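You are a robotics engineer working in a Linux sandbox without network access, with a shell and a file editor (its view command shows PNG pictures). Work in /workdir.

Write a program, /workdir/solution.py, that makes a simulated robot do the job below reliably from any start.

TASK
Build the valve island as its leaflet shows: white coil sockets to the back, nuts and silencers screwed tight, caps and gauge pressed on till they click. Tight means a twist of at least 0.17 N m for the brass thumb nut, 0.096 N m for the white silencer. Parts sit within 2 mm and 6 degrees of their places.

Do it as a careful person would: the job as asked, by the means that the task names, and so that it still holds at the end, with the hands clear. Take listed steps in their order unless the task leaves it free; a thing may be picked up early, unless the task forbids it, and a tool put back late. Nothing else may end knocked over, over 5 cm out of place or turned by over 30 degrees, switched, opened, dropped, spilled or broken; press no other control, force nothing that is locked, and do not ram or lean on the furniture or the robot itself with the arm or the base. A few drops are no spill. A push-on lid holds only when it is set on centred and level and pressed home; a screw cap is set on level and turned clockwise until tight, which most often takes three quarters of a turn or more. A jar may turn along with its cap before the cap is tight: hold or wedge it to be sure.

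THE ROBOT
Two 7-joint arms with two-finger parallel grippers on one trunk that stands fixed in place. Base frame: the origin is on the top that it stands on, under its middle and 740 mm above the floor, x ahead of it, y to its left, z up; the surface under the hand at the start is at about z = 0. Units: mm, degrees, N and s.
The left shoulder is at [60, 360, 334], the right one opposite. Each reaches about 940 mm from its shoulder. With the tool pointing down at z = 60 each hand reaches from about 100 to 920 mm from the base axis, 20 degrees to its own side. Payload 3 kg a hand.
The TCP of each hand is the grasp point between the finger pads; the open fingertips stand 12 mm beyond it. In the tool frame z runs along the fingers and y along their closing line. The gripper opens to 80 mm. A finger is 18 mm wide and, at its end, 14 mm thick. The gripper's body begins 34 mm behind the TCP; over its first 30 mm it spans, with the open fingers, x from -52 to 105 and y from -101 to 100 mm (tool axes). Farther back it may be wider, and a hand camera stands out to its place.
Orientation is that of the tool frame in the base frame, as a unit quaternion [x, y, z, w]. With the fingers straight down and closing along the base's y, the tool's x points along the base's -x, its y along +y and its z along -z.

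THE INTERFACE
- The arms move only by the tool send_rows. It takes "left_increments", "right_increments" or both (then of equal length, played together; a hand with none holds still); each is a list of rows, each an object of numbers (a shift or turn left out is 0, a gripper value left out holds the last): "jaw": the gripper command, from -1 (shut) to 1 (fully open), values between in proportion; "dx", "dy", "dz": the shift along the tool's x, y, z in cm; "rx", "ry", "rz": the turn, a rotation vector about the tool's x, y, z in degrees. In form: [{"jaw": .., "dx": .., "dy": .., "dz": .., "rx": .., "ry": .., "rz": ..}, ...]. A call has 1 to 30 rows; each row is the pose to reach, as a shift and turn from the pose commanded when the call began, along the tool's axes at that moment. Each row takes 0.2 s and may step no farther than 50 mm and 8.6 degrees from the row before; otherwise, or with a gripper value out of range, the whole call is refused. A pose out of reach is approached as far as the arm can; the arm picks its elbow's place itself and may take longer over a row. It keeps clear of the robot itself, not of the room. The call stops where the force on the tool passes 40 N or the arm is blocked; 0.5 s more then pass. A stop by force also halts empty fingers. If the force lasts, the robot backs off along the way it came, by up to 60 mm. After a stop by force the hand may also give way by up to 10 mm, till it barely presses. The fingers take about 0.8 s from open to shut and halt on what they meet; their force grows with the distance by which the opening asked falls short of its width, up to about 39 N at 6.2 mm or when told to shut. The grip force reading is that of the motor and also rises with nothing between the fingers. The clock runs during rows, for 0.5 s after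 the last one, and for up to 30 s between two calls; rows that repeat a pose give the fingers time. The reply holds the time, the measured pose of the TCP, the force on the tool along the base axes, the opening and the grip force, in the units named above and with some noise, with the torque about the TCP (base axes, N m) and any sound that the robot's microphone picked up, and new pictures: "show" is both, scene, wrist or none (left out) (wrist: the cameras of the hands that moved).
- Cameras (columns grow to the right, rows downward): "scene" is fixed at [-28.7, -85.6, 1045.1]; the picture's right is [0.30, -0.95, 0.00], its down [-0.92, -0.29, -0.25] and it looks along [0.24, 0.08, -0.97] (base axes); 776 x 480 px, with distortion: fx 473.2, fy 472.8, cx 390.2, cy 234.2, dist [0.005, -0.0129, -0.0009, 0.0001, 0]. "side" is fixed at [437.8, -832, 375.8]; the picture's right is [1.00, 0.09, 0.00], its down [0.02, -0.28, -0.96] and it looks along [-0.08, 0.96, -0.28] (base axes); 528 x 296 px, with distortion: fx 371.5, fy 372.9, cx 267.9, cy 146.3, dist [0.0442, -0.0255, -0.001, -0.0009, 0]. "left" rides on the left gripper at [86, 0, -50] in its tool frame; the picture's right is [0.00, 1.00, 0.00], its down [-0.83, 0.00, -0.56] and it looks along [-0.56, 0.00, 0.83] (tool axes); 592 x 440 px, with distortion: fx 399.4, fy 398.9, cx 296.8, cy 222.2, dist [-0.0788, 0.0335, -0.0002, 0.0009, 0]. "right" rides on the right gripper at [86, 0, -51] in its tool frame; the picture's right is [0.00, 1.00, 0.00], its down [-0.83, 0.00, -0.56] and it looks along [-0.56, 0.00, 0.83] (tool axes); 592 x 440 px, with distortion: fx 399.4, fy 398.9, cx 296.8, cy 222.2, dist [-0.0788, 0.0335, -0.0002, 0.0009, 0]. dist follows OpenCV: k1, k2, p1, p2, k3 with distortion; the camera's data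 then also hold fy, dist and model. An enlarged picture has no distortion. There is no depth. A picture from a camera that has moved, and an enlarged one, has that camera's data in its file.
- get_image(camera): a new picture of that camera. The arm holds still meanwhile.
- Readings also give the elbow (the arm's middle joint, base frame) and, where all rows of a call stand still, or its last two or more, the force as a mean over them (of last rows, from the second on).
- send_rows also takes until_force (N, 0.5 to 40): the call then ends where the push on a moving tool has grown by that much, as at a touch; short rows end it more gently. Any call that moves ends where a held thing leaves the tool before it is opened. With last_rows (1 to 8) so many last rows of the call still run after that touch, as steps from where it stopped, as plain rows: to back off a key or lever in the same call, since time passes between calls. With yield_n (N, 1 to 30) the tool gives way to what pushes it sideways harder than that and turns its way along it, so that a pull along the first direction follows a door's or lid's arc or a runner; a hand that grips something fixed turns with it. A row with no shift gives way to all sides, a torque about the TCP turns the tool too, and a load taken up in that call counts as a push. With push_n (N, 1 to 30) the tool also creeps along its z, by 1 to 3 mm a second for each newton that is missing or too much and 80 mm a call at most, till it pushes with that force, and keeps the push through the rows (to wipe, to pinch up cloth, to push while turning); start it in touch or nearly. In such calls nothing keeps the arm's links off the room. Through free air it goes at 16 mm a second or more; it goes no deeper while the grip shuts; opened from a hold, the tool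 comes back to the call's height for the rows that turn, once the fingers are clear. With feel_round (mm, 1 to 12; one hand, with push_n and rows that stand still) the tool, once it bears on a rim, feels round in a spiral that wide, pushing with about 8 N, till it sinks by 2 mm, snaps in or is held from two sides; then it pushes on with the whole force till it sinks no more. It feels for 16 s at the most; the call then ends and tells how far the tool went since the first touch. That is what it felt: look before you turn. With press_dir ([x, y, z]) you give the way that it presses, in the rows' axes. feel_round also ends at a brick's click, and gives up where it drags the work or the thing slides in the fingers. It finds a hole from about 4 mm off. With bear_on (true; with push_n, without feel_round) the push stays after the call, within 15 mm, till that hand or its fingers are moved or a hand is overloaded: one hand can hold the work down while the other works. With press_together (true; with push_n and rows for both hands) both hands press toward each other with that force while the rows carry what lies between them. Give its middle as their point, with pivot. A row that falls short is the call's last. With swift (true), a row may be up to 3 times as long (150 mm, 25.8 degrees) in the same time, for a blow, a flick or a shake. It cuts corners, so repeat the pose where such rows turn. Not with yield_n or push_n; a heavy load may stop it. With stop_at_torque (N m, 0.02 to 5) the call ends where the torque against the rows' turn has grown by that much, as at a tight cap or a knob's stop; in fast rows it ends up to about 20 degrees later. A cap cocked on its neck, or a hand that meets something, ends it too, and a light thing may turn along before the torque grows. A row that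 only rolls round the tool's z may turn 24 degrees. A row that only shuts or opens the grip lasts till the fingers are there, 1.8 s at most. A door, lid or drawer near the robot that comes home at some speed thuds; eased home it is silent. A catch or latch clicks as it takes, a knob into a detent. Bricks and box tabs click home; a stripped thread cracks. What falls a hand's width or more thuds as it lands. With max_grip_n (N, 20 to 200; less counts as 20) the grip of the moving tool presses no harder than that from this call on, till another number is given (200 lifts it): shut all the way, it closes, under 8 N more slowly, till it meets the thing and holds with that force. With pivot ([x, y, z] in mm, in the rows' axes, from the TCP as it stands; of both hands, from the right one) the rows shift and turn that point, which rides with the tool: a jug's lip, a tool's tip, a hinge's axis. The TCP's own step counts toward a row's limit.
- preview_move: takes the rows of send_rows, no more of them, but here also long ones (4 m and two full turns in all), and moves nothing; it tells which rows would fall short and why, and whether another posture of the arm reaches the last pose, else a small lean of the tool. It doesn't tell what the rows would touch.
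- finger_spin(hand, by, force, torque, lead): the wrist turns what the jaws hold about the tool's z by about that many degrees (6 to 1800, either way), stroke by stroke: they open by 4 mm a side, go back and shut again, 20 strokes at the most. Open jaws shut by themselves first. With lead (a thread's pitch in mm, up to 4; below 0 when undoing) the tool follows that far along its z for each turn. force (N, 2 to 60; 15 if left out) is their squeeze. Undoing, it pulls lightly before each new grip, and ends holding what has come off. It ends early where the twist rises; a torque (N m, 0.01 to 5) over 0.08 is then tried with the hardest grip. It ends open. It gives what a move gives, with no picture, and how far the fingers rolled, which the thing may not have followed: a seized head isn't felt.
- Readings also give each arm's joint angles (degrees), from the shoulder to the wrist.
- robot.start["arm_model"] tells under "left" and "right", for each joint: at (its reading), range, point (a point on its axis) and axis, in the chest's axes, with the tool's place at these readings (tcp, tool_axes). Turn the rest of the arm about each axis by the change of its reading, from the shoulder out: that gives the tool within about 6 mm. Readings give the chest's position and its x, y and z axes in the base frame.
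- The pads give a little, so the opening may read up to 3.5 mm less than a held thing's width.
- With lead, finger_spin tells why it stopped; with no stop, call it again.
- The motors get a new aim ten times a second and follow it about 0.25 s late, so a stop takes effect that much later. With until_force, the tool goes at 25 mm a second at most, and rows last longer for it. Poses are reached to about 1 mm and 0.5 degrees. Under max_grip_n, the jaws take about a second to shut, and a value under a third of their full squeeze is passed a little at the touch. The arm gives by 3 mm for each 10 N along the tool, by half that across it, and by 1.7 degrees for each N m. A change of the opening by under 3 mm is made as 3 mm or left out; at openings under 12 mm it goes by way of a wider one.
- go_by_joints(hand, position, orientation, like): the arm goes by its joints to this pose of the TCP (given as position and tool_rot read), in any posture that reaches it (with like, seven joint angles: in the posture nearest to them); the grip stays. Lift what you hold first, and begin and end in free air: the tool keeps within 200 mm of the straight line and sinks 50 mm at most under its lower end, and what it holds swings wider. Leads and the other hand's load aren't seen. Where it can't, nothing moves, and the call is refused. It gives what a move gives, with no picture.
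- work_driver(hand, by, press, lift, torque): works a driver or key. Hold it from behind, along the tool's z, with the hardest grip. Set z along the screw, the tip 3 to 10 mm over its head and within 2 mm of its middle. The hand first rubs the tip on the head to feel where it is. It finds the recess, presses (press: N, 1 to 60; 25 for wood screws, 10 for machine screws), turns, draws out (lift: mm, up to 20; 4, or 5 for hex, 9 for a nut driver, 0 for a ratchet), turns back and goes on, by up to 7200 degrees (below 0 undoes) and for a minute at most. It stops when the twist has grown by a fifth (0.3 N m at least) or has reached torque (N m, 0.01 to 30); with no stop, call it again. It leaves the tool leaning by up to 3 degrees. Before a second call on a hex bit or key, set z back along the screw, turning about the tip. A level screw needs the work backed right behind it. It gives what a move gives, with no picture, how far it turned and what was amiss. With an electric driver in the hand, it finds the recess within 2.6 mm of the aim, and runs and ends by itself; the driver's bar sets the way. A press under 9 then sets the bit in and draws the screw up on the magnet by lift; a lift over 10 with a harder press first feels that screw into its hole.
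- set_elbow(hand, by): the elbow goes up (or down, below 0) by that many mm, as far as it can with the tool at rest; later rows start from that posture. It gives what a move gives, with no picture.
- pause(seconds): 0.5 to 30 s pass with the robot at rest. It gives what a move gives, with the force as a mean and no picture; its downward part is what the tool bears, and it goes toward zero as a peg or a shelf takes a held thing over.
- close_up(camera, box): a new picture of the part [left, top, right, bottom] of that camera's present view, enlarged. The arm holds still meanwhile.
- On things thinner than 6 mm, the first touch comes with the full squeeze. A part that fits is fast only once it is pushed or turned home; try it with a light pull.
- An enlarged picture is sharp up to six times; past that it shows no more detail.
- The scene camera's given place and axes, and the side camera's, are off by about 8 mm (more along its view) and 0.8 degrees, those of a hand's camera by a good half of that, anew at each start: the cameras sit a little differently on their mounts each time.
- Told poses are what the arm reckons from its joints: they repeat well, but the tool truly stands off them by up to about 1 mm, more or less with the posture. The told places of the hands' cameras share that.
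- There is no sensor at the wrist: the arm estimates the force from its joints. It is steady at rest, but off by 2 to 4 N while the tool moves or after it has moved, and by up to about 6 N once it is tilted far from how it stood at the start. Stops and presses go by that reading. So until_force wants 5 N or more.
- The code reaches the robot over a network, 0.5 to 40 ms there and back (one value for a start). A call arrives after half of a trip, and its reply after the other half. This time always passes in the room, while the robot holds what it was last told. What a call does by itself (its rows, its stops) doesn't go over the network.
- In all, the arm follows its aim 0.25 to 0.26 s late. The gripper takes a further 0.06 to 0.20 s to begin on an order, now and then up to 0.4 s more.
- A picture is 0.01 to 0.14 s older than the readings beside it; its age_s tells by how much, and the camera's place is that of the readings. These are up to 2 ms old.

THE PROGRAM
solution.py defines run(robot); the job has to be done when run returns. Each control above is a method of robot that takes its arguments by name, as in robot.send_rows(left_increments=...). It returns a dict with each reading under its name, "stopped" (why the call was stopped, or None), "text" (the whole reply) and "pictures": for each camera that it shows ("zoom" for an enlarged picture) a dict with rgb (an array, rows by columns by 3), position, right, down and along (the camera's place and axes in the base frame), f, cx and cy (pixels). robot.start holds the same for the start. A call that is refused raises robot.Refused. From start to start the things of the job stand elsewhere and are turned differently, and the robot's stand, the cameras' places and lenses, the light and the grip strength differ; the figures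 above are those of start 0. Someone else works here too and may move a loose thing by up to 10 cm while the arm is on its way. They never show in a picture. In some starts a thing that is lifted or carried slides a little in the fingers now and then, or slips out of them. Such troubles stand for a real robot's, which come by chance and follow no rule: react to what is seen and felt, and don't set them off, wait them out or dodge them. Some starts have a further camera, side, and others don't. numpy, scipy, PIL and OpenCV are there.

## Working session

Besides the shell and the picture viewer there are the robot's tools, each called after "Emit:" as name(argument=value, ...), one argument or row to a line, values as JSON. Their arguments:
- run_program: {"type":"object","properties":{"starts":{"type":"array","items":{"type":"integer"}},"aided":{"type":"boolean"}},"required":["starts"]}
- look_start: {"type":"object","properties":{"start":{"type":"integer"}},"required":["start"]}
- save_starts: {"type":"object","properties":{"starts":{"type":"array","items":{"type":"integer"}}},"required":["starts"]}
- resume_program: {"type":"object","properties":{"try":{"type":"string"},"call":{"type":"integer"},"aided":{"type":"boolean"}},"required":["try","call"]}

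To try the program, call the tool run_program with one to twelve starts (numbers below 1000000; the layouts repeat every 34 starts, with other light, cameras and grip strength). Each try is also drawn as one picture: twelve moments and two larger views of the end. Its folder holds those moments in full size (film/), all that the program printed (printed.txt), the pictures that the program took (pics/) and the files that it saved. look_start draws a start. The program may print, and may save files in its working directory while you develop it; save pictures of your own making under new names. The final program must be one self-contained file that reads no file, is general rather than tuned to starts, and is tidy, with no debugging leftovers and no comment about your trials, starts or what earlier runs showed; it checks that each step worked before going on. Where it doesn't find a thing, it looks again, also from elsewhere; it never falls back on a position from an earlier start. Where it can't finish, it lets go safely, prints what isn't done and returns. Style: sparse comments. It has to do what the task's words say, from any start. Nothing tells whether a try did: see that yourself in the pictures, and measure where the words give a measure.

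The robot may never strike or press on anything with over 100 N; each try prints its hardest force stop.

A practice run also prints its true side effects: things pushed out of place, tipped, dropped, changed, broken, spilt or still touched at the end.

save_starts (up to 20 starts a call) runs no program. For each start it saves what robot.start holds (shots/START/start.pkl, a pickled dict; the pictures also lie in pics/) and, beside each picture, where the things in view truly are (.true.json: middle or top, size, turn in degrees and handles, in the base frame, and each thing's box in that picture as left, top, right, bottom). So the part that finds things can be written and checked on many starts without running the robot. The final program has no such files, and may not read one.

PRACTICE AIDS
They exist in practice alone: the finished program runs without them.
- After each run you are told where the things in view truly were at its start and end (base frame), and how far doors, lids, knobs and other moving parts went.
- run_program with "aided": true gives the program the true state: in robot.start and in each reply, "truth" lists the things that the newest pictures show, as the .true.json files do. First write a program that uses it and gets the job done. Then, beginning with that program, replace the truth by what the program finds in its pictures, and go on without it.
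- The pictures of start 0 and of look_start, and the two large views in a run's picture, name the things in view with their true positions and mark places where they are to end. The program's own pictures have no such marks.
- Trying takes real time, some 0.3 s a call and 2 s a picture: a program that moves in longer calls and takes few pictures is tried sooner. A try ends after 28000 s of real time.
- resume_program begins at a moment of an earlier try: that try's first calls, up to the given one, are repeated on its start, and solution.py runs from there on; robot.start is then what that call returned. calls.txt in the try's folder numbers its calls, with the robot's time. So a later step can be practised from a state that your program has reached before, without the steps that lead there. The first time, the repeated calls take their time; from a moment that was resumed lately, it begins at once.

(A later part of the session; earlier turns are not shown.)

Emit:
run_program(
  starts=[39,42,44,45,47,48,49,53,55,56,57,58],
)

```text
start 39: the program ran to its end; ended at 2284 s after 1845 calls; force stops 1, the hardest at 40 N; side effects: none; picture: runs/011_start39/film.png
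truly, at the start (base frame, mm): orange seal plate middle [359.0, 396.0, 17.0], turned -101.0 degrees; orange seal plate middle [349.0, 345.0, 17.0], turned -101.0 degrees; orange seal plate middle [339.0, 294.0, 17.0], turned -101.0 degrees; orange seal plate middle [329.0, 243.0, 17.0], turned -101.0 degrees; blue valve middle [88.0, 171.0, 35.0], turned -7.0 degrees; red valve middle [184.0, 92.0, 35.0], turned -177.0 degrees; green valve middle [205.0, 375.0, 35.0], turned 175.0 degrees; black blanking block middle [204.0, -98.0, 16.0], turned 101.0 degrees; clamp bar middle [413.0, 306.0, 18.0], turned -101.0 degrees; solenoid coil middle [178.0, -242.0, 14.0], turned 144.0 degrees; solenoid coil middle [289.0, -195.0, 14.0], turned -65.0 degrees; solenoid coil middle [400.0, -399.0, 14.0], turned -152.0 degrees; brass thumb nut middle [142.0, -150.0, 8.0], turned -13.0 degrees; brass thumb nut middle [225.0, -445.0, 8.0], turned -93.0 degrees; yellow coil cap middle [58.0, -100.0, 7.0], turned 161.0 degrees; yellow coil cap middle [310.0, -251.0, 7.0], turned 84.0 degrees
truly, at the end (base frame, mm): orange seal plate middle [293.0, -71.0, 30.0], turned 90.0 degrees; orange seal plate middle [293.0, -37.0, 31.0], turned 89.0 degrees; orange seal plate middle [293.0, -3.0, 31.0], turned -91.0 degrees; orange seal plate middle [293.0, 31.0, 31.0], turned -90.0 degrees; blue valve middle [293.0, 31.0, 68.0], turned -90.0 degrees; red valve middle [293.0, -3.0, 68.0], turned -91.0 degrees; green valve middle [293.0, -71.0, 67.0], turned -90.0 degrees; black blanking block middle [293.0, -37.0, 49.0], turned -90.0 degrees; clamp bar middle [277.0, -20.0, 69.0], turned 90.0 degrees; solenoid coil middle [310.0, -71.0, 79.0], turned -90.0 degrees; solenoid coil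 middle [310.0, 31.0, 79.0], turned -90.0 degrees; solenoid coil middle [311.0, -3.0, 79.0], turned -90.0 degrees; brass thumb nut middle [278.0, 68.0, 80.0], turned -21.0 degrees; brass thumb nut middle [278.0, -108.0, 80.0], turned 156.0 degrees; yellow coil cap middle [306.0, -3.0, 100.0], turned 161.0 degrees; yellow coil cap middle [306.0, 31.0, 100.0], turned 97.0 degrees
Clearing the way: the silencer slipped out of the fingers
nut: the nut was not gripped
nut: the nut is not where it was
nut: the nut slipped out of the fingers
nut: the nut could not be turned (the force on the tool passed its limit at 40 N (the readings are from after the stop); the commanded pose is now the measured one)
nut: the arm cannot go down there
nut: the arm cannot go down there
nut: the arm cannot go down there
nut: the arm cannot go down there
nut: the arm cannot go down there
nut: the arm cannot go down there
nut: the arm cannot go down there
nut: the arm cannot go down there
nut: the arm cannot go down there
nut: the arm cannot go down there
nut: the arm cannot go down there
nut: the arm cannot go down there
nut: the nut slipped out of the fingers
cap: the robot declines all ways for the arm
cap: the robot declines all ways for the arm
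silencer: the silencer is not where it was
silencer: the arm cannot go down there
silencer: the robot declines all ways for the arm
wall 3702 cpu 196

start 42: the program ran to its end; ended at 1965 s after 1526 calls; force stops 0; side effects: none; picture: runs/011_start42/film.png
truly, at the start (base frame, mm): orange seal plate middle [295.0, 295.0, 17.0], turned -87.0 degrees; orange seal plate middle [298.0, 243.0, 17.0], turned -87.0 degrees; orange seal plate middle [301.0, 191.0, 17.0], turned -87.0 degrees; orange seal plate middle [304.0, 139.0, 17.0], turned -87.0 degrees; blue valve middle [159.0, 54.0, 35.0], turned -86.0 degrees; red valve middle [436.0, 105.0, 35.0], turned -2.0 degrees; green valve middle [419.0, 391.0, 35.0], turned -168.0 degrees; black blanking block middle [33.0, 100.0, 16.0], turned 3.0 degrees; clamp bar middle [369.0, 221.0, 18.0], turned -87.0 degrees; solenoid coil middle [192.0, -198.0, 14.0], turned -70.0 degrees; solenoid coil middle [201.0, -284.0, 14.0], turned -105.0 degrees; solenoid coil middle [356.0, -402.0, 14.0], turned -86.0 degrees; brass thumb nut middle [395.0, -49.0, 8.0], turned 16.0 degrees; brass thumb nut middle [180.0, -332.0, 8.0], turned 103.0 degrees; yellow coil cap middle [431.0, -105.0, 7.0], turned -51.0 degrees; yellow coil cap middle [349.0, -326.0, 7.0], turned 99.0 degrees
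truly, at the end (base frame, mm): orange seal plate middle [293.0, -121.0, 30.0], turned -90.0 degrees; orange seal plate middle [293.0, -87.0, 31.0], turned -91.0 degrees; orange seal plate middle [293.0, -53.0, 31.0], turned -90.0 degrees; orange seal plate middle [293.0, -19.0, 31.0], turned -91.0 degrees; blue valve middle [293.0, -19.0, 68.0], turned -90.0 degrees; red valve middle [293.0, -53.0, 68.0], turned -90.0 degrees; green valve middle [293.0, -121.0, 67.0], turned -89.0 degrees; black blanking block middle [293.0, -87.0, 49.0], turned 90.0 degrees; clamp bar middle [278.0, -70.0, 69.0], turned -90.0 degrees; solenoid coil middle [311.0, -121.0, 79.0], turned -90.0 degrees; solenoid coil middle [311.0, -20.0, 79.0], turned -90.0 degrees; solenoid coil middle [310.0, -53.0, 79.0], turned -90.0 degrees; brass thumb nut middle [278.0, 18.0, 80.0], turned -101.0 degrees; brass thumb nut middle [278.0, -158.0, 80.0], turned -178.0 degrees; yellow coil cap middle [306.0, -19.0, 100.0], turned -96.0 degrees; yellow coil cap middle [306.0, -53.0, 100.0], turned 99.0 degrees
block: the arm cannot go down there
block: there is no free way for the arm
nut: the arm cannot go down there
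nut: the arm cannot go down there
nut: the arm cannot go down there
nut: the hand met something at the nut
nut: the arm cannot go down there
wall 3828 cpu 175

start 44: the program ran to its end; ended at 1509 s after 1373 calls; force stops 1, the hardest at 40 N; side effects: none; picture: runs/011_start44/film.png
truly, at the start (base frame, mm): orange seal plate middle [368.0, 327.0, 17.0], turned -80.0 degrees; orange seal plate middle [377.0, 276.0, 17.0], turned -80.0 degrees; orange seal plate middle [386.0, 225.0, 17.0], turned -80.0 degrees; orange seal plate middle [395.0, 174.0, 17.0], turned -80.0 degrees; blue valve middle [244.0, 323.0, 35.0], turned 105.0 degrees; red valve middle [314.0, 496.0, 35.0], turned -49.0 degrees; green valve middle [124.0, 47.0, 35.0], turned -80.0 degrees; black blanking block middle [161.0, 301.0, 16.0], turned -175.0 degrees; clamp bar middle [450.0, 263.0, 18.0], turned -80.0 degrees; solenoid coil middle [276.0, -140.0, 14.0], turned -82.0 degrees; solenoid coil middle [223.0, -170.0, 14.0], turned -130.0 degrees; solenoid coil middle [344.0, -322.0, 14.0], turned -55.0 degrees; brass thumb nut middle [431.0, 55.0, 8.0], turned 86.0 degrees; brass thumb nut middle [250.0, -320.0, 8.0], turned 137.0 degrees; yellow coil cap middle [346.0, -13.0, 7.0], turned -47.0 degrees; yellow coil cap middle [259.0, -273.0, 7.0], turned -180.0 degrees
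truly, at the end (base frame, mm): orange seal plate middle [293.0, -21.0, 31.0], turned -90.0 degrees; orange seal plate middle [293.0, 13.0, 31.0], turned -90.0 degrees; orange seal plate middle [293.0, 47.0, 31.0], turned -90.0 degrees; orange seal plate middle [293.0, 81.0, 31.0], turned 91.0 degrees; blue valve middle [293.0, 81.0, 68.0], turned -90.0 degrees; red valve middle [293.0, 47.0, 68.0], turned -90.0 degrees; green valve middle [293.0, -21.0, 68.0], turned -90.0 degrees; black blanking block middle [161.0, 301.0, 16.0], turned -175.0 degrees; clamp bar middle [450.0, 263.0, 18.0], turned -80.0 degrees; solenoid coil middle [310.0, -21.0, 79.0], turned -91.0 degrees; solenoid coil middle [311.0, 80.0, 79.0], turned -90.0 degrees; solenoid coil middle [311.0, 47.0, 79.0], turned -89.0 degrees; brass thumb nut middle [431.0, 55.0, 8.0], turned 86.0 degrees; brass thumb nut middle [250.0, -320.0, 8.0], turned 137.0 degrees; yellow coil cap middle [306.0, 81.0, 100.0], turned -107.0 degrees; yellow coil cap middle [306.0, -21.0, 100.0], turned 15.0 degrees
block: the robot declines all ways for the arm
block: the arm cannot go down there
block: the arm cannot go down there
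block: the arm cannot go down there
block: the arm cannot go down there
block: the arm cannot go down there
block: the arm cannot go down there
block: the arm cannot go down there
block: the arm cannot go down there
The hands cannot get at the block.
FAILED block
red valve: the arm was stopped on its way
wall 3041 cpu 207

start 45: the program ran to its end; ended at 2019 s after 1392 calls; force stops 0; side effects: none; picture: runs/011_start45/film.png
truly, at the start (base frame, mm): orange seal plate middle [353.0, 332.0, 17.0], turned -80.0 degrees; orange seal plate middle [362.0, 281.0, 17.0], turned -80.0 degrees; orange seal plate middle [371.0, 229.0, 17.0], turned -80.0 degrees; orange seal plate middle [380.0, 178.0, 17.0], turned -80.0 degrees; blue valve middle [198.0, 237.0, 35.0], turned -1.0 degrees; red valve middle [396.0, -33.0, 35.0], turned -125.0 degrees; green valve middle [190.0, 90.0, 35.0], turned 104.0 degrees; black blanking block middle [118.0, 15.0, 16.0], turned 50.0 degrees; clamp bar middle [435.0, 267.0, 18.0], turned -80.0 degrees; solenoid coil middle [262.0, -267.0, 14.0], turned -80.0 degrees; solenoid coil middle [406.0, -357.0, 14.0], turned -70.0 degrees; solenoid coil middle [317.0, -298.0, 14.0], turned -94.0 degrees; brass thumb nut middle [174.0, -139.0, 8.0], turned 98.0 degrees; brass thumb nut middle [123.0, -228.0, 8.0], turned 85.0 degrees; yellow coil cap middle [175.0, -30.0, 7.0], turned -50.0 degrees; yellow coil cap middle [452.0, -329.0, 7.0], turned 115.0 degrees
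truly, at the end (base frame, mm): orange seal plate middle [293.0, -121.0, 30.0], turned -90.0 degrees; orange seal plate middle [293.0, -87.0, 31.0], turned -91.0 degrees; orange seal plate middle [293.0, -53.0, 31.0], turned -90.0 degrees; orange seal plate middle [293.0, -19.0, 30.0], turned -90.0 degrees; blue valve middle [293.0, -19.0, 67.0], turned -90.0 degrees; red valve middle [293.0, -53.0, 67.0], turned -90.0 degrees; green valve middle [293.0, -121.0, 67.0], turned -89.0 degrees; black blanking block middle [293.0, -87.0, 49.0], turned 90.0 degrees; clamp bar middle [278.0, -70.0, 69.0], turned 90.0 degrees; solenoid coil middle [310.0, -120.0, 79.0], turned -90.0 degrees; solenoid coil middle [311.0, -52.0, 79.0], turned -91.0 degrees; solenoid coil middle [311.0, -20.0, 79.0], turned -90.0 degrees; brass thumb nut middle [278.0, 18.0, 80.0], turned -49.0 degrees; brass thumb nut middle [278.0, -158.0, 80.0], turned 91.0 degrees; yellow coil cap middle [306.0, -121.0, 100.0], turned -170.0 degrees; yellow coil cap middle [306.0, -52.0, 100.0], turned 145.0 degrees
Clearing the way: the arm cannot go down there
Clearing the way: the silencer slipped out of the fingers
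block: the block slipped out of the fingers
blue valve: the robot declines all ways for the arm
nut: the arm cannot go down there
nut: the nut was not gripped
nut: the nut is not where it was
wall 3773 cpu 166

start 47: the program ran to its end; ended at 1973 s after 1092 calls; force stops 1, the hardest at 40 N; side effects: none; picture: runs/011_start47/film.png
truly, at the start (base frame, mm): orange seal plate middle [336.0, 479.0, 17.0], turned -95.0 degrees; orange seal plate middle [331.0, 428.0, 17.0], turned -95.0 degrees; orange seal plate middle [326.0, 376.0, 17.0], turned -95.0 degrees; orange seal plate middle [321.0, 324.0, 17.0], turned -95.0 degrees; blue valve middle [377.0, 544.0, 35.0], turned 119.0 degrees; red valve middle [129.0, 478.0, 35.0], turned 18.0 degrees; green valve middle [361.0, 192.0, 35.0], turned 116.0 degrees; black blanking block middle [119.0, 160.0, 16.0], turned 40.0 degrees; clamp bar middle [398.0, 395.0, 18.0], turned -95.0 degrees; solenoid coil middle [399.0, 93.0, 14.0], turned 158.0 degrees; solenoid coil middle [310.0, -110.0, 14.0], turned -101.0 degrees; solenoid coil middle [296.0, -197.0, 14.0], turned -83.0 degrees; brass thumb nut middle [457.0, 171.0, 8.0], turned 29.0 degrees; brass thumb nut middle [93.0, -64.0, 8.0], turned 79.0 degrees; yellow coil cap middle [383.0, -38.0, 7.0], turned 108.0 degrees; yellow coil cap middle [288.0, -152.0, 7.0], turned 23.0 degrees
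truly, at the end (base frame, mm): orange seal plate middle [293.0, 79.0, 30.0], turned 90.0 degrees; orange seal plate middle [293.0, 113.0, 31.0], turned 90.0 degrees; orange seal plate middle [293.0, 147.0, 31.0], turned 90.0 degrees; orange seal plate middle [293.0, 181.0, 31.0], turned -90.0 degrees; blue valve middle [293.0, 181.0, 67.0], turned -89.0 degrees; red valve middle [293.0, 147.0, 67.0], turned -90.0 degrees; green valve middle [293.0, 79.0, 67.0], turned -90.0 degrees; black blanking block middle [293.0, 113.0, 49.0], turned -90.0 degrees; clamp bar middle [278.0, 130.0, 69.0], turned -90.0 degrees; solenoid coil middle [311.0, 181.0, 79.0], turned -90.0 degrees; solenoid coil middle [311.0, 147.0, 79.0], turned -90.0 degrees; solenoid coil middle [310.0, 79.0, 79.0], turned -90.0 degrees; brass thumb nut middle [278.0, 218.0, 80.0], turned 82.0 degrees; brass thumb nut middle [278.0, 42.0, 80.0], turned -174.0 degrees; yellow coil cap middle [306.0, 181.0, 100.0], turned -158.0 degrees; yellow coil cap middle [306.0, 147.0, 100.0], turned 67.0 degrees
red valve: the arm was stopped on its way
green valve: the green valve slipped out of the fingers
bar: the bar is not home
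nut: the robot declines all ways for the arm
silencer: the arm cannot go down there
silencer: the arm cannot go down there
silencer: the hand met something at the silencer
silencer: the hand met something at the silencer
wall 3445 cpu 154

start 48: the program ran to its end; ended at 1803 s after 1099 calls; force stops 0; side effects: none; picture: runs/011_start48/film.png
truly, at the start (base frame, mm): orange seal plate middle [349.0, 351.0, 17.0], turned -87.0 degrees; orange seal plate middle [352.0, 299.0, 17.0], turned -87.0 degrees; orange seal plate middle [354.0, 248.0, 17.0], turned -87.0 degrees; orange seal plate middle [357.0, 196.0, 17.0], turned -87.0 degrees; blue valve middle [263.0, 256.0, 35.0], turned -102.0 degrees; red valve middle [185.0, 60.0, 35.0], turned -12.0 degrees; green valve middle [179.0, 435.0, 35.0], turned 162.0 degrees; black blanking block middle [194.0, 323.0, 16.0], turned -167.0 degrees; clamp bar middle [423.0, 277.0, 18.0], turned -87.0 degrees; solenoid coil middle [220.0, -194.0, 14.0], turned -91.0 degrees; solenoid coil middle [279.0, -185.0, 14.0], turned -93.0 degrees; solenoid coil middle [298.0, -255.0, 14.0], turned -78.0 degrees; brass thumb nut middle [413.0, 44.0, 8.0], turned -81.0 degrees; brass thumb nut middle [113.0, -239.0, 8.0], turned 165.0 degrees; yellow coil cap middle [94.0, -87.0, 7.0], turned 73.0 degrees; yellow coil cap middle [109.0, -170.0, 7.0], turned 75.0 degrees
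truly, at the end (base frame, mm): orange seal plate middle [293.0, -37.0, 31.0], turned -90.0 degrees; orange seal plate middle [293.0, -4.0, 31.0], turned -90.0 degrees; orange seal plate middle [293.0, -71.0, 30.0], turned -91.0 degrees; orange seal plate middle [293.0, 31.0, 31.0], turned -90.0 degrees; blue valve middle [293.0, 31.0, 68.0], turned -90.0 degrees; red valve middle [293.0, -3.0, 68.0], turned -91.0 degrees; green valve middle [293.0, -71.0, 67.0], turned -90.0 degrees; black blanking block middle [293.0, -37.0, 49.0], turned -90.0 degrees; clamp bar middle [278.0, -20.0, 69.0], turned 90.0 degrees; solenoid coil middle [311.0, -4.0, 79.0], turned -90.0 degrees; solenoid coil middle [310.0, -71.0, 79.0], turned -91.0 degrees; solenoid coil middle [311.0, 30.0, 79.0], turned -90.0 degrees; brass thumb nut middle [278.0, 68.0, 80.0], turned 41.0 degrees; brass thumb nut middle [278.0, -108.0, 80.0], turned 95.0 degrees; yellow coil cap middle [306.0, -71.0, 100.0], turned -166.0 degrees; yellow coil cap middle [306.0, 31.0, 100.0], turned 90.0 degrees
green valve: the arm cannot go down there
wall 3056 cpu 143

start 49: the program ran to its end; ended at 1683 s after 1786 calls; force stops 2, the hardest at 40 N; side effects: none; picture: runs/011_start49/film.png
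truly, at the start (base frame, mm): orange seal plate middle [326.0, 418.0, 17.0], turned -83.0 degrees; orange seal plate middle [332.0, 366.0, 17.0], turned -83.0 degrees; orange seal plate middle [338.0, 315.0, 17.0], turned -83.0 degrees; orange seal plate middle [344.0, 263.0, 17.0], turned -83.0 degrees; blue valve middle [297.0, 503.0, 35.0], turned 60.0 degrees; red valve middle [164.0, 123.0, 35.0], turned -71.0 degrees; green valve middle [116.0, 460.0, 35.0], turned 111.0 degrees; black blanking block middle [245.0, 307.0, 16.0], turned 44.0 degrees; clamp bar middle [404.0, 349.0, 18.0], turned -83.0 degrees; solenoid coil middle [253.0, -119.0, 14.0], turned -56.0 degrees; solenoid coil middle [295.0, -191.0, 14.0], turned -75.0 degrees; solenoid coil middle [397.0, -152.0, 14.0], turned -96.0 degrees; brass thumb nut middle [438.0, -5.0, 8.0], turned -75.0 degrees; brass thumb nut middle [219.0, -192.0, 8.0], turned 55.0 degrees; yellow coil cap middle [348.0, 35.0, 7.0], turned 158.0 degrees; yellow coil cap middle [403.0, -76.0, 7.0], turned 109.0 degrees
truly, at the end (base frame, mm): orange seal plate middle [293.0, 29.0, 31.0], turned 90.0 degrees; orange seal plate middle [293.0, 63.0, 31.0], turned -90.0 degrees; orange seal plate middle [293.0, 97.0, 31.0], turned -90.0 degrees; orange seal plate middle [293.0, 131.0, 31.0], turned 90.0 degrees; blue valve middle [293.0, 131.0, 68.0], turned -90.0 degrees; red valve middle [293.0, 97.0, 68.0], turned -90.0 degrees; green valve middle [293.0, 29.0, 68.0], turned -90.0 degrees; black blanking block middle [421.0, -259.0, 16.0], turned -180.0 degrees; clamp bar middle [404.0, 349.0, 18.0], turned -83.0 degrees; solenoid coil middle [311.0, 28.0, 79.0], turned -89.0 degrees; solenoid coil middle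 [310.0, 96.0, 79.0], turned -90.0 degrees; solenoid coil middle [310.0, 130.0, 79.0], turned -90.0 degrees; brass thumb nut middle [438.0, -5.0, 8.0], turned -75.0 degrees; brass thumb nut middle [219.0, -192.0, 8.0], turned 55.0 degrees; yellow coil cap middle [306.0, 131.0, 100.0], turned 172.0 degrees; yellow coil cap middle [306.0, 97.0, 100.0], turned -128.0 degrees
block: the block slipped out of the fingers
block: the block does not go in
block: the block slipped out of the fingers
The hands cannot get at the block.
FAILED block
red valve: the block is not where it was
green valve: the arm cannot go down there
green valve: the arm cannot go down there
green valve: the arm was stopped on its way
green valve: the arm was stopped on its way
green valve: the arm was stopped on its way
green valve: the arm cannot go down there
green valve: the green valve slipped out of the fingers
green valve: the arm cannot go down there
green valve: the arm cannot go down there
silencer: the silencer slipped out of the fingers
gauge: the arm cannot go down there
wall 3092 cpu 218

start 53: the program ran to its end; ended at 2327 s after 1847 calls; force stops 0; side effects: none; picture: runs/011_start53/film.png
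truly, at the start (base frame, mm): orange seal plate middle [371.0, 591.0, 17.0], turned -85.0 degrees; orange seal plate middle [376.0, 540.0, 17.0], turned -85.0 degrees; orange seal plate middle [381.0, 488.0, 17.0], turned -85.0 degrees; orange seal plate middle [385.0, 436.0, 17.0], turned -85.0 degrees; blue valve middle [158.0, 679.0, 35.0], turned 65.0 degrees; green valve middle [185.0, 387.0, 35.0], turned -169.0 degrees; black blanking block middle [403.0, 178.0, 16.0], turned -143.0 degrees; clamp bar middle [448.0, 520.0, 18.0], turned -85.0 degrees; solenoid coil middle [203.0, 61.0, 14.0], turned -87.0 degrees; solenoid coil middle [266.0, -41.0, 14.0], turned -92.0 degrees; solenoid coil middle [288.0, -103.0, 14.0], turned 73.0 degrees; brass thumb nut middle [181.0, 222.0, 8.0], turned 134.0 degrees; brass thumb nut middle [155.0, 27.0, 8.0], turned 163.0 degrees; yellow coil cap middle [326.0, 0.0, 7.0], turned -92.0 degrees; yellow coil cap middle [78.0, -4.0, 7.0], turned 163.0 degrees; yellow coil cap middle [180.0, -209.0, 7.0], turned -76.0 degrees
truly, at the end (base frame, mm): orange seal plate middle [293.0, 281.0, 31.0], turned -90.0 degrees; orange seal plate middle [293.0, 247.0, 31.0], turned 90.0 degrees; orange seal plate middle [293.0, 213.0, 31.0], turned 90.0 degrees; orange seal plate middle [293.0, 179.0, 30.0], turned -90.0 degrees; blue valve middle [293.0, 281.0, 68.0], turned -89.0 degrees; red valve middle [293.0, 247.0, 68.0], turned -90.0 degrees; green valve middle [293.0, 179.0, 67.0], turned -91.0 degrees; black blanking block middle [293.0, 213.0, 49.0], turned -90.0 degrees; clamp bar middle [278.0, 230.0, 69.0], turned 90.0 degrees; solenoid coil middle [310.0, 247.0, 79.0], turned -89.0 degrees; solenoid coil middle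 [310.0, 282.0, 79.0], turned -89.0 degrees; solenoid coil middle [311.0, 179.0, 79.0], turned -89.0 degrees; brass thumb nut middle [278.0, 142.0, 80.0], turned 179.0 degrees; brass thumb nut middle [278.0, 318.0, 80.0], turned 105.0 degrees; yellow coil cap middle [306.0, 282.0, 100.0], turned 13.0 degrees; yellow coil cap middle [78.0, -4.0, 7.0], turned 163.0 degrees
seal: the robot declines all ways for the arm
seal: the robot declines all ways for the arm
red valve: the red valve slipped out of the fingers
red valve: the red valve is not where it was
red valve: the red valve slipped out of the fingers
green valve: no room for the fingers at the green valve
green valve: the green valve slipped out of the fingers
coil: the coil slipped out of the fingers
cap: the arm cannot go down there
cap: the arm cannot go down there
cap: the arm cannot go down there
cap: the arm cannot go down there
cap: the arm cannot go down there
cap: the arm cannot go down there
The hands cannot get at the cap.
FAILED cap
wall 3787 cpu 240

start 55: the program ran to its end; ended at 1991 s after 1250 calls; force stops 0; side effects: none; picture: runs/011_start55/film.png
truly, at the start (base frame, mm): orange seal plate middle [343.0, 371.0, 17.0], turned -85.0 degrees; orange seal plate middle [347.0, 319.0, 17.0], turned -85.0 degrees; orange seal plate middle [351.0, 267.0, 17.0], turned -85.0 degrees; orange seal plate middle [356.0, 215.0, 17.0], turned -85.0 degrees; blue valve middle [252.0, 345.0, 35.0], turned 68.0 degrees; red valve middle [174.0, 219.0, 35.0], turned 83.0 degrees; green valve middle [543.0, 283.0, 35.0], turned -96.0 degrees; black blanking block middle [432.0, -14.0, 16.0], turned 68.0 degrees; clamp bar middle [419.0, 299.0, 18.0], turned -85.0 degrees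; solenoid coil middle [303.0, -148.0, 14.0], turned -45.0 degrees; solenoid coil middle [281.0, -196.0, 14.0], turned -91.0 degrees; solenoid coil middle [357.0, -337.0, 14.0], turned -147.0 degrees; brass thumb nut middle [136.0, -175.0, 8.0], turned -47.0 degrees; brass thumb nut middle [210.0, -229.0, 8.0], turned -115.0 degrees; yellow coil cap middle [348.0, 38.0, 7.0], turned -6.0 degrees; yellow coil cap middle [352.0, -224.0, 7.0], turned 87.0 degrees
truly, at the end (base frame, mm): orange seal plate middle [293.0, -21.0, 30.0], turned -90.0 degrees; orange seal plate middle [293.0, 13.0, 31.0], turned 90.0 degrees; orange seal plate middle [293.0, 47.0, 31.0], turned -90.0 degrees; orange seal plate middle [293.0, 81.0, 31.0], turned 90.0 degrees; blue valve middle [293.0, 81.0, 68.0], turned -90.0 degrees; red valve middle [293.0, 47.0, 68.0], turned -90.0 degrees; green valve middle [293.0, -21.0, 67.0], turned -89.0 degrees; black blanking block middle [293.0, 13.0, 49.0], turned 90.0 degrees; clamp bar middle [278.0, 30.0, 69.0], turned -90.0 degrees; solenoid coil middle [310.0, -21.0, 79.0], turned -89.0 degrees; solenoid coil middle [310.0, 81.0, 79.0], turned -89.0 degrees; solenoid coil middle [311.0, 46.0, 79.0], turned -90.0 degrees; brass thumb nut middle [278.0, -58.0, 80.0], turned -65.0 degrees; brass thumb nut middle [278.0, 118.0, 80.0], turned -155.0 degrees; yellow coil cap middle [306.0, 81.0, 100.0], turned 55.0 degrees; yellow coil cap middle [306.0, 47.0, 100.0], turned 100.0 degrees
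green valve: no way to set the green valve down
green valve: the green valve slipped out of the fingers
nut: the nut could not be turned (the arm was blocked (arm near the robot's body); the commanded pose is now the measured one)
coil: the coil slipped out of the fingers
wall 3511 cpu 164

start 56: the program ran to its end; ended at 2190 s after 1244 calls; force stops 0; side effects: none; picture: runs/011_start56/film.png
truly, at the start (base frame, mm): orange seal plate middle [398.0, 640.0, 17.0], turned -103.0 degrees; orange seal plate middle [386.0, 589.0, 17.0], turned -103.0 degrees; orange seal plate middle [375.0, 539.0, 17.0], turned -103.0 degrees; orange seal plate middle [363.0, 488.0, 17.0], turned -103.0 degrees; blue valve middle [111.0, 659.0, 35.0], turned -156.0 degrees; red valve middle [465.0, 314.0, 35.0], turned 17.0 degrees; green valve middle [243.0, 410.0, 35.0], turned 59.0 degrees; black blanking block middle [244.0, 556.0, 16.0], turned 33.0 degrees; clamp bar middle [449.0, 548.0, 18.0], turned -103.0 degrees; solenoid coil middle [158.0, 86.0, 14.0], turned -56.0 degrees; solenoid coil middle [297.0, 14.0, 14.0], turned -89.0 degrees; solenoid coil middle [242.0, -69.0, 14.0], turned -116.0 degrees; brass thumb nut middle [354.0, 17.0, 8.0], turned 53.0 degrees; brass thumb nut middle [151.0, -29.0, 8.0], turned -82.0 degrees; yellow coil cap middle [228.0, 163.0, 7.0], turned -137.0 degrees; yellow coil cap middle [390.0, 88.0, 7.0], turned 98.0 degrees
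truly, at the end (base frame, mm): orange seal plate middle [293.0, 281.0, 31.0], turned 90.0 degrees; orange seal plate middle [293.0, 247.0, 31.0], turned -90.0 degrees; orange seal plate middle [293.0, 213.0, 31.0], turned -90.0 degrees; orange seal plate middle [293.0, 179.0, 30.0], turned 90.0 degrees; blue valve middle [293.0, 281.0, 67.0], turned -89.0 degrees; red valve middle [293.0, 248.0, 67.0], turned -90.0 degrees; green valve middle [293.0, 179.0, 67.0], turned -90.0 degrees; black blanking block middle [293.0, 213.0, 49.0], turned 91.0 degrees; clamp bar middle [278.0, 230.0, 69.0], turned 90.0 degrees; solenoid coil middle [310.0, 248.0, 79.0], turned -90.0 degrees; solenoid coil middle [310.0, 282.0, 79.0], turned -90.0 degrees; solenoid coil middle [311.0, 180.0, 79.0], turned -93.0 degrees; brass thumb nut middle [278.0, 318.0, 80.0], turned 2.0 degrees; brass thumb nut middle [278.0, 142.0, 80.0], turned -178.0 degrees; yellow coil cap middle [306.0, 248.0, 100.0], turned -31.0 degrees; yellow coil cap middle [306.0, 281.0, 100.0], turned -170.0 degrees
seal: the robot declines all ways for the arm
block: the robot declines all ways for the arm
Putting the block down: the arm cannot go down there
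block: the robot declines all ways for the arm
coil: the coil slipped out of the fingers
coil: the robot declines all ways for the arm
wall 3674 cpu 178

start 57: the program ran to its end; ended at 1744 s after 976 calls; force stops 0; side effects: none; picture: runs/011_start57/film.png
truly, at the start (base frame, mm): orange seal plate middle [308.0, 400.0, 17.0], turned -122.0 degrees; orange seal plate middle [280.0, 356.0, 17.0], turned -122.0 degrees; orange seal plate middle [253.0, 312.0, 17.0], turned -122.0 degrees; orange seal plate middle [225.0, 267.0, 17.0], turned -122.0 degrees; blue valve middle [454.0, 50.0, 35.0], turned -60.0 degrees; red valve middle [471.0, 264.0, 35.0], turned -42.0 degrees; green valve middle [186.0, 139.0, 35.0], turned 109.0 degrees; black blanking block middle [378.0, 0.0, 16.0], turned -81.0 degrees; clamp bar middle [326.0, 297.0, 18.0], turned -122.0 degrees; solenoid coil middle [237.0, -180.0, 14.0], turned -92.0 degrees; solenoid coil middle [289.0, -213.0, 14.0], turned 78.0 degrees; solenoid coil middle [397.0, -362.0, 14.0], turned -107.0 degrees; brass thumb nut middle [467.0, -51.0, 8.0], turned -179.0 degrees; brass thumb nut middle [247.0, -310.0, 8.0], turned 110.0 degrees; yellow coil cap middle [223.0, -43.0, 7.0], turned -40.0 degrees; yellow coil cap middle [339.0, -230.0, 7.0], turned 86.0 degrees
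truly, at the end (base frame, mm): orange seal plate middle [293.0, -3.0, 31.0], turned 89.0 degrees; orange seal plate middle [293.0, 31.0, 30.0], turned -90.0 degrees; orange seal plate middle [293.0, -37.0, 31.0], turned -90.0 degrees; orange seal plate middle [293.0, -71.0, 30.0], turned -90.0 degrees; blue valve middle [293.0, 31.0, 67.0], turned -90.0 degrees; red valve middle [293.0, -3.0, 67.0], turned -90.0 degrees; green valve middle [293.0, -71.0, 67.0], turned -91.0 degrees; black blanking block middle [293.0, -37.0, 49.0], turned -90.0 degrees; clamp bar middle [278.0, -20.0, 69.0], turned 90.0 degrees; solenoid coil middle [311.0, -4.0, 79.0], turned -90.0 degrees; solenoid coil middle [310.0, 31.0, 79.0], turned -90.0 degrees; solenoid coil middle [310.0, -71.0, 79.0], turned -89.0 degrees; brass thumb nut middle [278.0, 68.0, 80.0], turned -157.0 degrees; brass thumb nut middle [278.0, -108.0, 80.0], turned -178.0 degrees; yellow coil cap middle [306.0, -71.0, 100.0], turned 95.0 degrees; yellow coil cap middle [306.0, 31.0, 100.0], turned 87.0 degrees
silencer: the silencer slipped out of the fingers
wall 2869 cpu 125

start 58: the program ran to its end; ended at 2210 s after 1825 calls; force stops 0; side effects: none; picture: runs/011_start58/film.png
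truly, at the start (base frame, mm): orange seal plate middle [399.0, 598.0, 17.0], turned -105.0 degrees; orange seal plate middle [385.0, 548.0, 17.0], turned -105.0 degrees; orange seal plate middle [371.0, 498.0, 17.0], turned -105.0 degrees; orange seal plate middle [358.0, 448.0, 17.0], turned -105.0 degrees; blue valve middle [266.0, 450.0, 35.0], turned 23.0 degrees; red valve middle [127.0, 648.0, 35.0], turned 10.0 degrees; green valve middle [382.0, 294.0, 35.0], turned 115.0 degrees; black blanking block middle [273.0, 556.0, 16.0], turned 146.0 degrees; clamp bar middle [446.0, 505.0, 18.0], turned -105.0 degrees; solenoid coil middle [229.0, 35.0, 14.0], turned -162.0 degrees; solenoid coil middle [297.0, 23.0, 14.0], turned -71.0 degrees; solenoid coil middle [206.0, -76.0, 14.0], turned -47.0 degrees; brass thumb nut middle [54.0, 171.0, 8.0], turned -64.0 degrees; brass thumb nut middle [75.0, 81.0, 8.0], turned -143.0 degrees; yellow coil cap middle [333.0, 68.0, 7.0], turned -161.0 degrees; yellow coil cap middle [367.0, -39.0, 7.0], turned 64.0 degrees
truly, at the end (base frame, mm): orange seal plate middle [293.0, 281.0, 31.0], turned 91.0 degrees; orange seal plate middle [293.0, 247.0, 31.0], turned -90.0 degrees; orange seal plate middle [293.0, 213.0, 31.0], turned -89.0 degrees; orange seal plate middle [293.0, 179.0, 30.0], turned -90.0 degrees; blue valve middle [293.0, 281.0, 67.0], turned -90.0 degrees; red valve middle [293.0, 247.0, 68.0], turned -89.0 degrees; green valve middle [293.0, 179.0, 67.0], turned -90.0 degrees; black blanking block middle [293.0, 213.0, 49.0], turned 90.0 degrees; clamp bar middle [278.0, 230.0, 69.0], turned 90.0 degrees; solenoid coil middle [310.0, 247.0, 79.0], turned -91.0 degrees; solenoid coil middle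 [311.0, 281.0, 79.0], turned -90.0 degrees; solenoid coil middle [310.0, 179.0, 79.0], turned -90.0 degrees; brass thumb nut middle [278.0, 142.0, 80.0], turned -58.0 degrees; brass thumb nut middle [278.0, 318.0, 80.0], turned 92.0 degrees; yellow coil cap middle [306.0, 281.0, 100.0], turned -174.0 degrees; yellow coil cap middle [306.0, 247.0, 100.0], turned 167.0 degrees
seal: the robot declines all ways for the arm
seal: the robot declines all ways for the arm
bar: the bar is not home
nut: there is no free way for the arm
nut: there is no free way for the arm
nut: the robot declines all ways for the arm
nut: the robot declines all ways for the arm
nut: there is no free way for the arm
nut: the robot declines all ways for the arm
nut: the robot declines all ways for the arm
gauge: the robot declines all ways for the arm
gauge: the robot declines all ways for the arm
wall 3893 cpu 199
```

```bash
cd /workdir; ls runs | grep ^011; wc -l src/*.py; cat dev/d.sh; cat dev/fin.py
```

```text
011_start39
011_start42
011_start44
011_start45
011_start47
011_start48
011_start49
011_start53
011_start55
011_start56
011_start57
011_start58
    92 src/p0_head.py
   137 src/p1_kin.py
   124 src/p2_shapes.py
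   110 src/p3_parts.py
   309 src/p4_vision.py
   240 src/p5_find.py
   124 src/p6_rig.py
   235 src/p7_room.py
   206 src/p8_survey.py
   303 src/p9_finder.py
   434 src/pa_plan.py
   281 src/pb_work.py
   151 src/pc_job.py
  2746 total
#!/bin/bash
# d.sh run from to : dbg lines between call numbers
grep -v "head pan" /workdir/runs/$1/dbg.txt | awk -v a=${2:-0} -v b=${3:-99999} '$1>=a && $1<=b' | sed -e 's/  */ /g' -e 's/\[ /[/g' | cut -c1-${W:-150}
"""Last hand pictures and end crop of tries."""
from lib import *
ims=[]
for run in sys.argv[1:]:
    d=f'/workdir/runs/{run}';f=sorted(glob.glob(d+'/film/*.png'))[-1];im=cv2.imread(f)[:,:,::-1]
    C=calls(run);S=states(d);v=View(C[0][2]['pictures']['scene']|{'rgb':np.zeros((480,776,3),np.uint8)},Camera())
    k=im.shape[1]/776;c=v.project(apply(S[-1]['island'],(0,0,30)))*k;r=int(90*k)
    x,y=int(c[0]),int(c[1]);crop=cv2.resize(im[max(y-r*6//10,0):y+r*6//10,max(x-r,0):x+r],(520,312),interpolation=cv2.INTER_CUBIC).copy()
    cv2.putText(crop,run,(3,16),0,.55,(255,255,0),1);ims.append(crop)
save('a',ims,3,1600)
```

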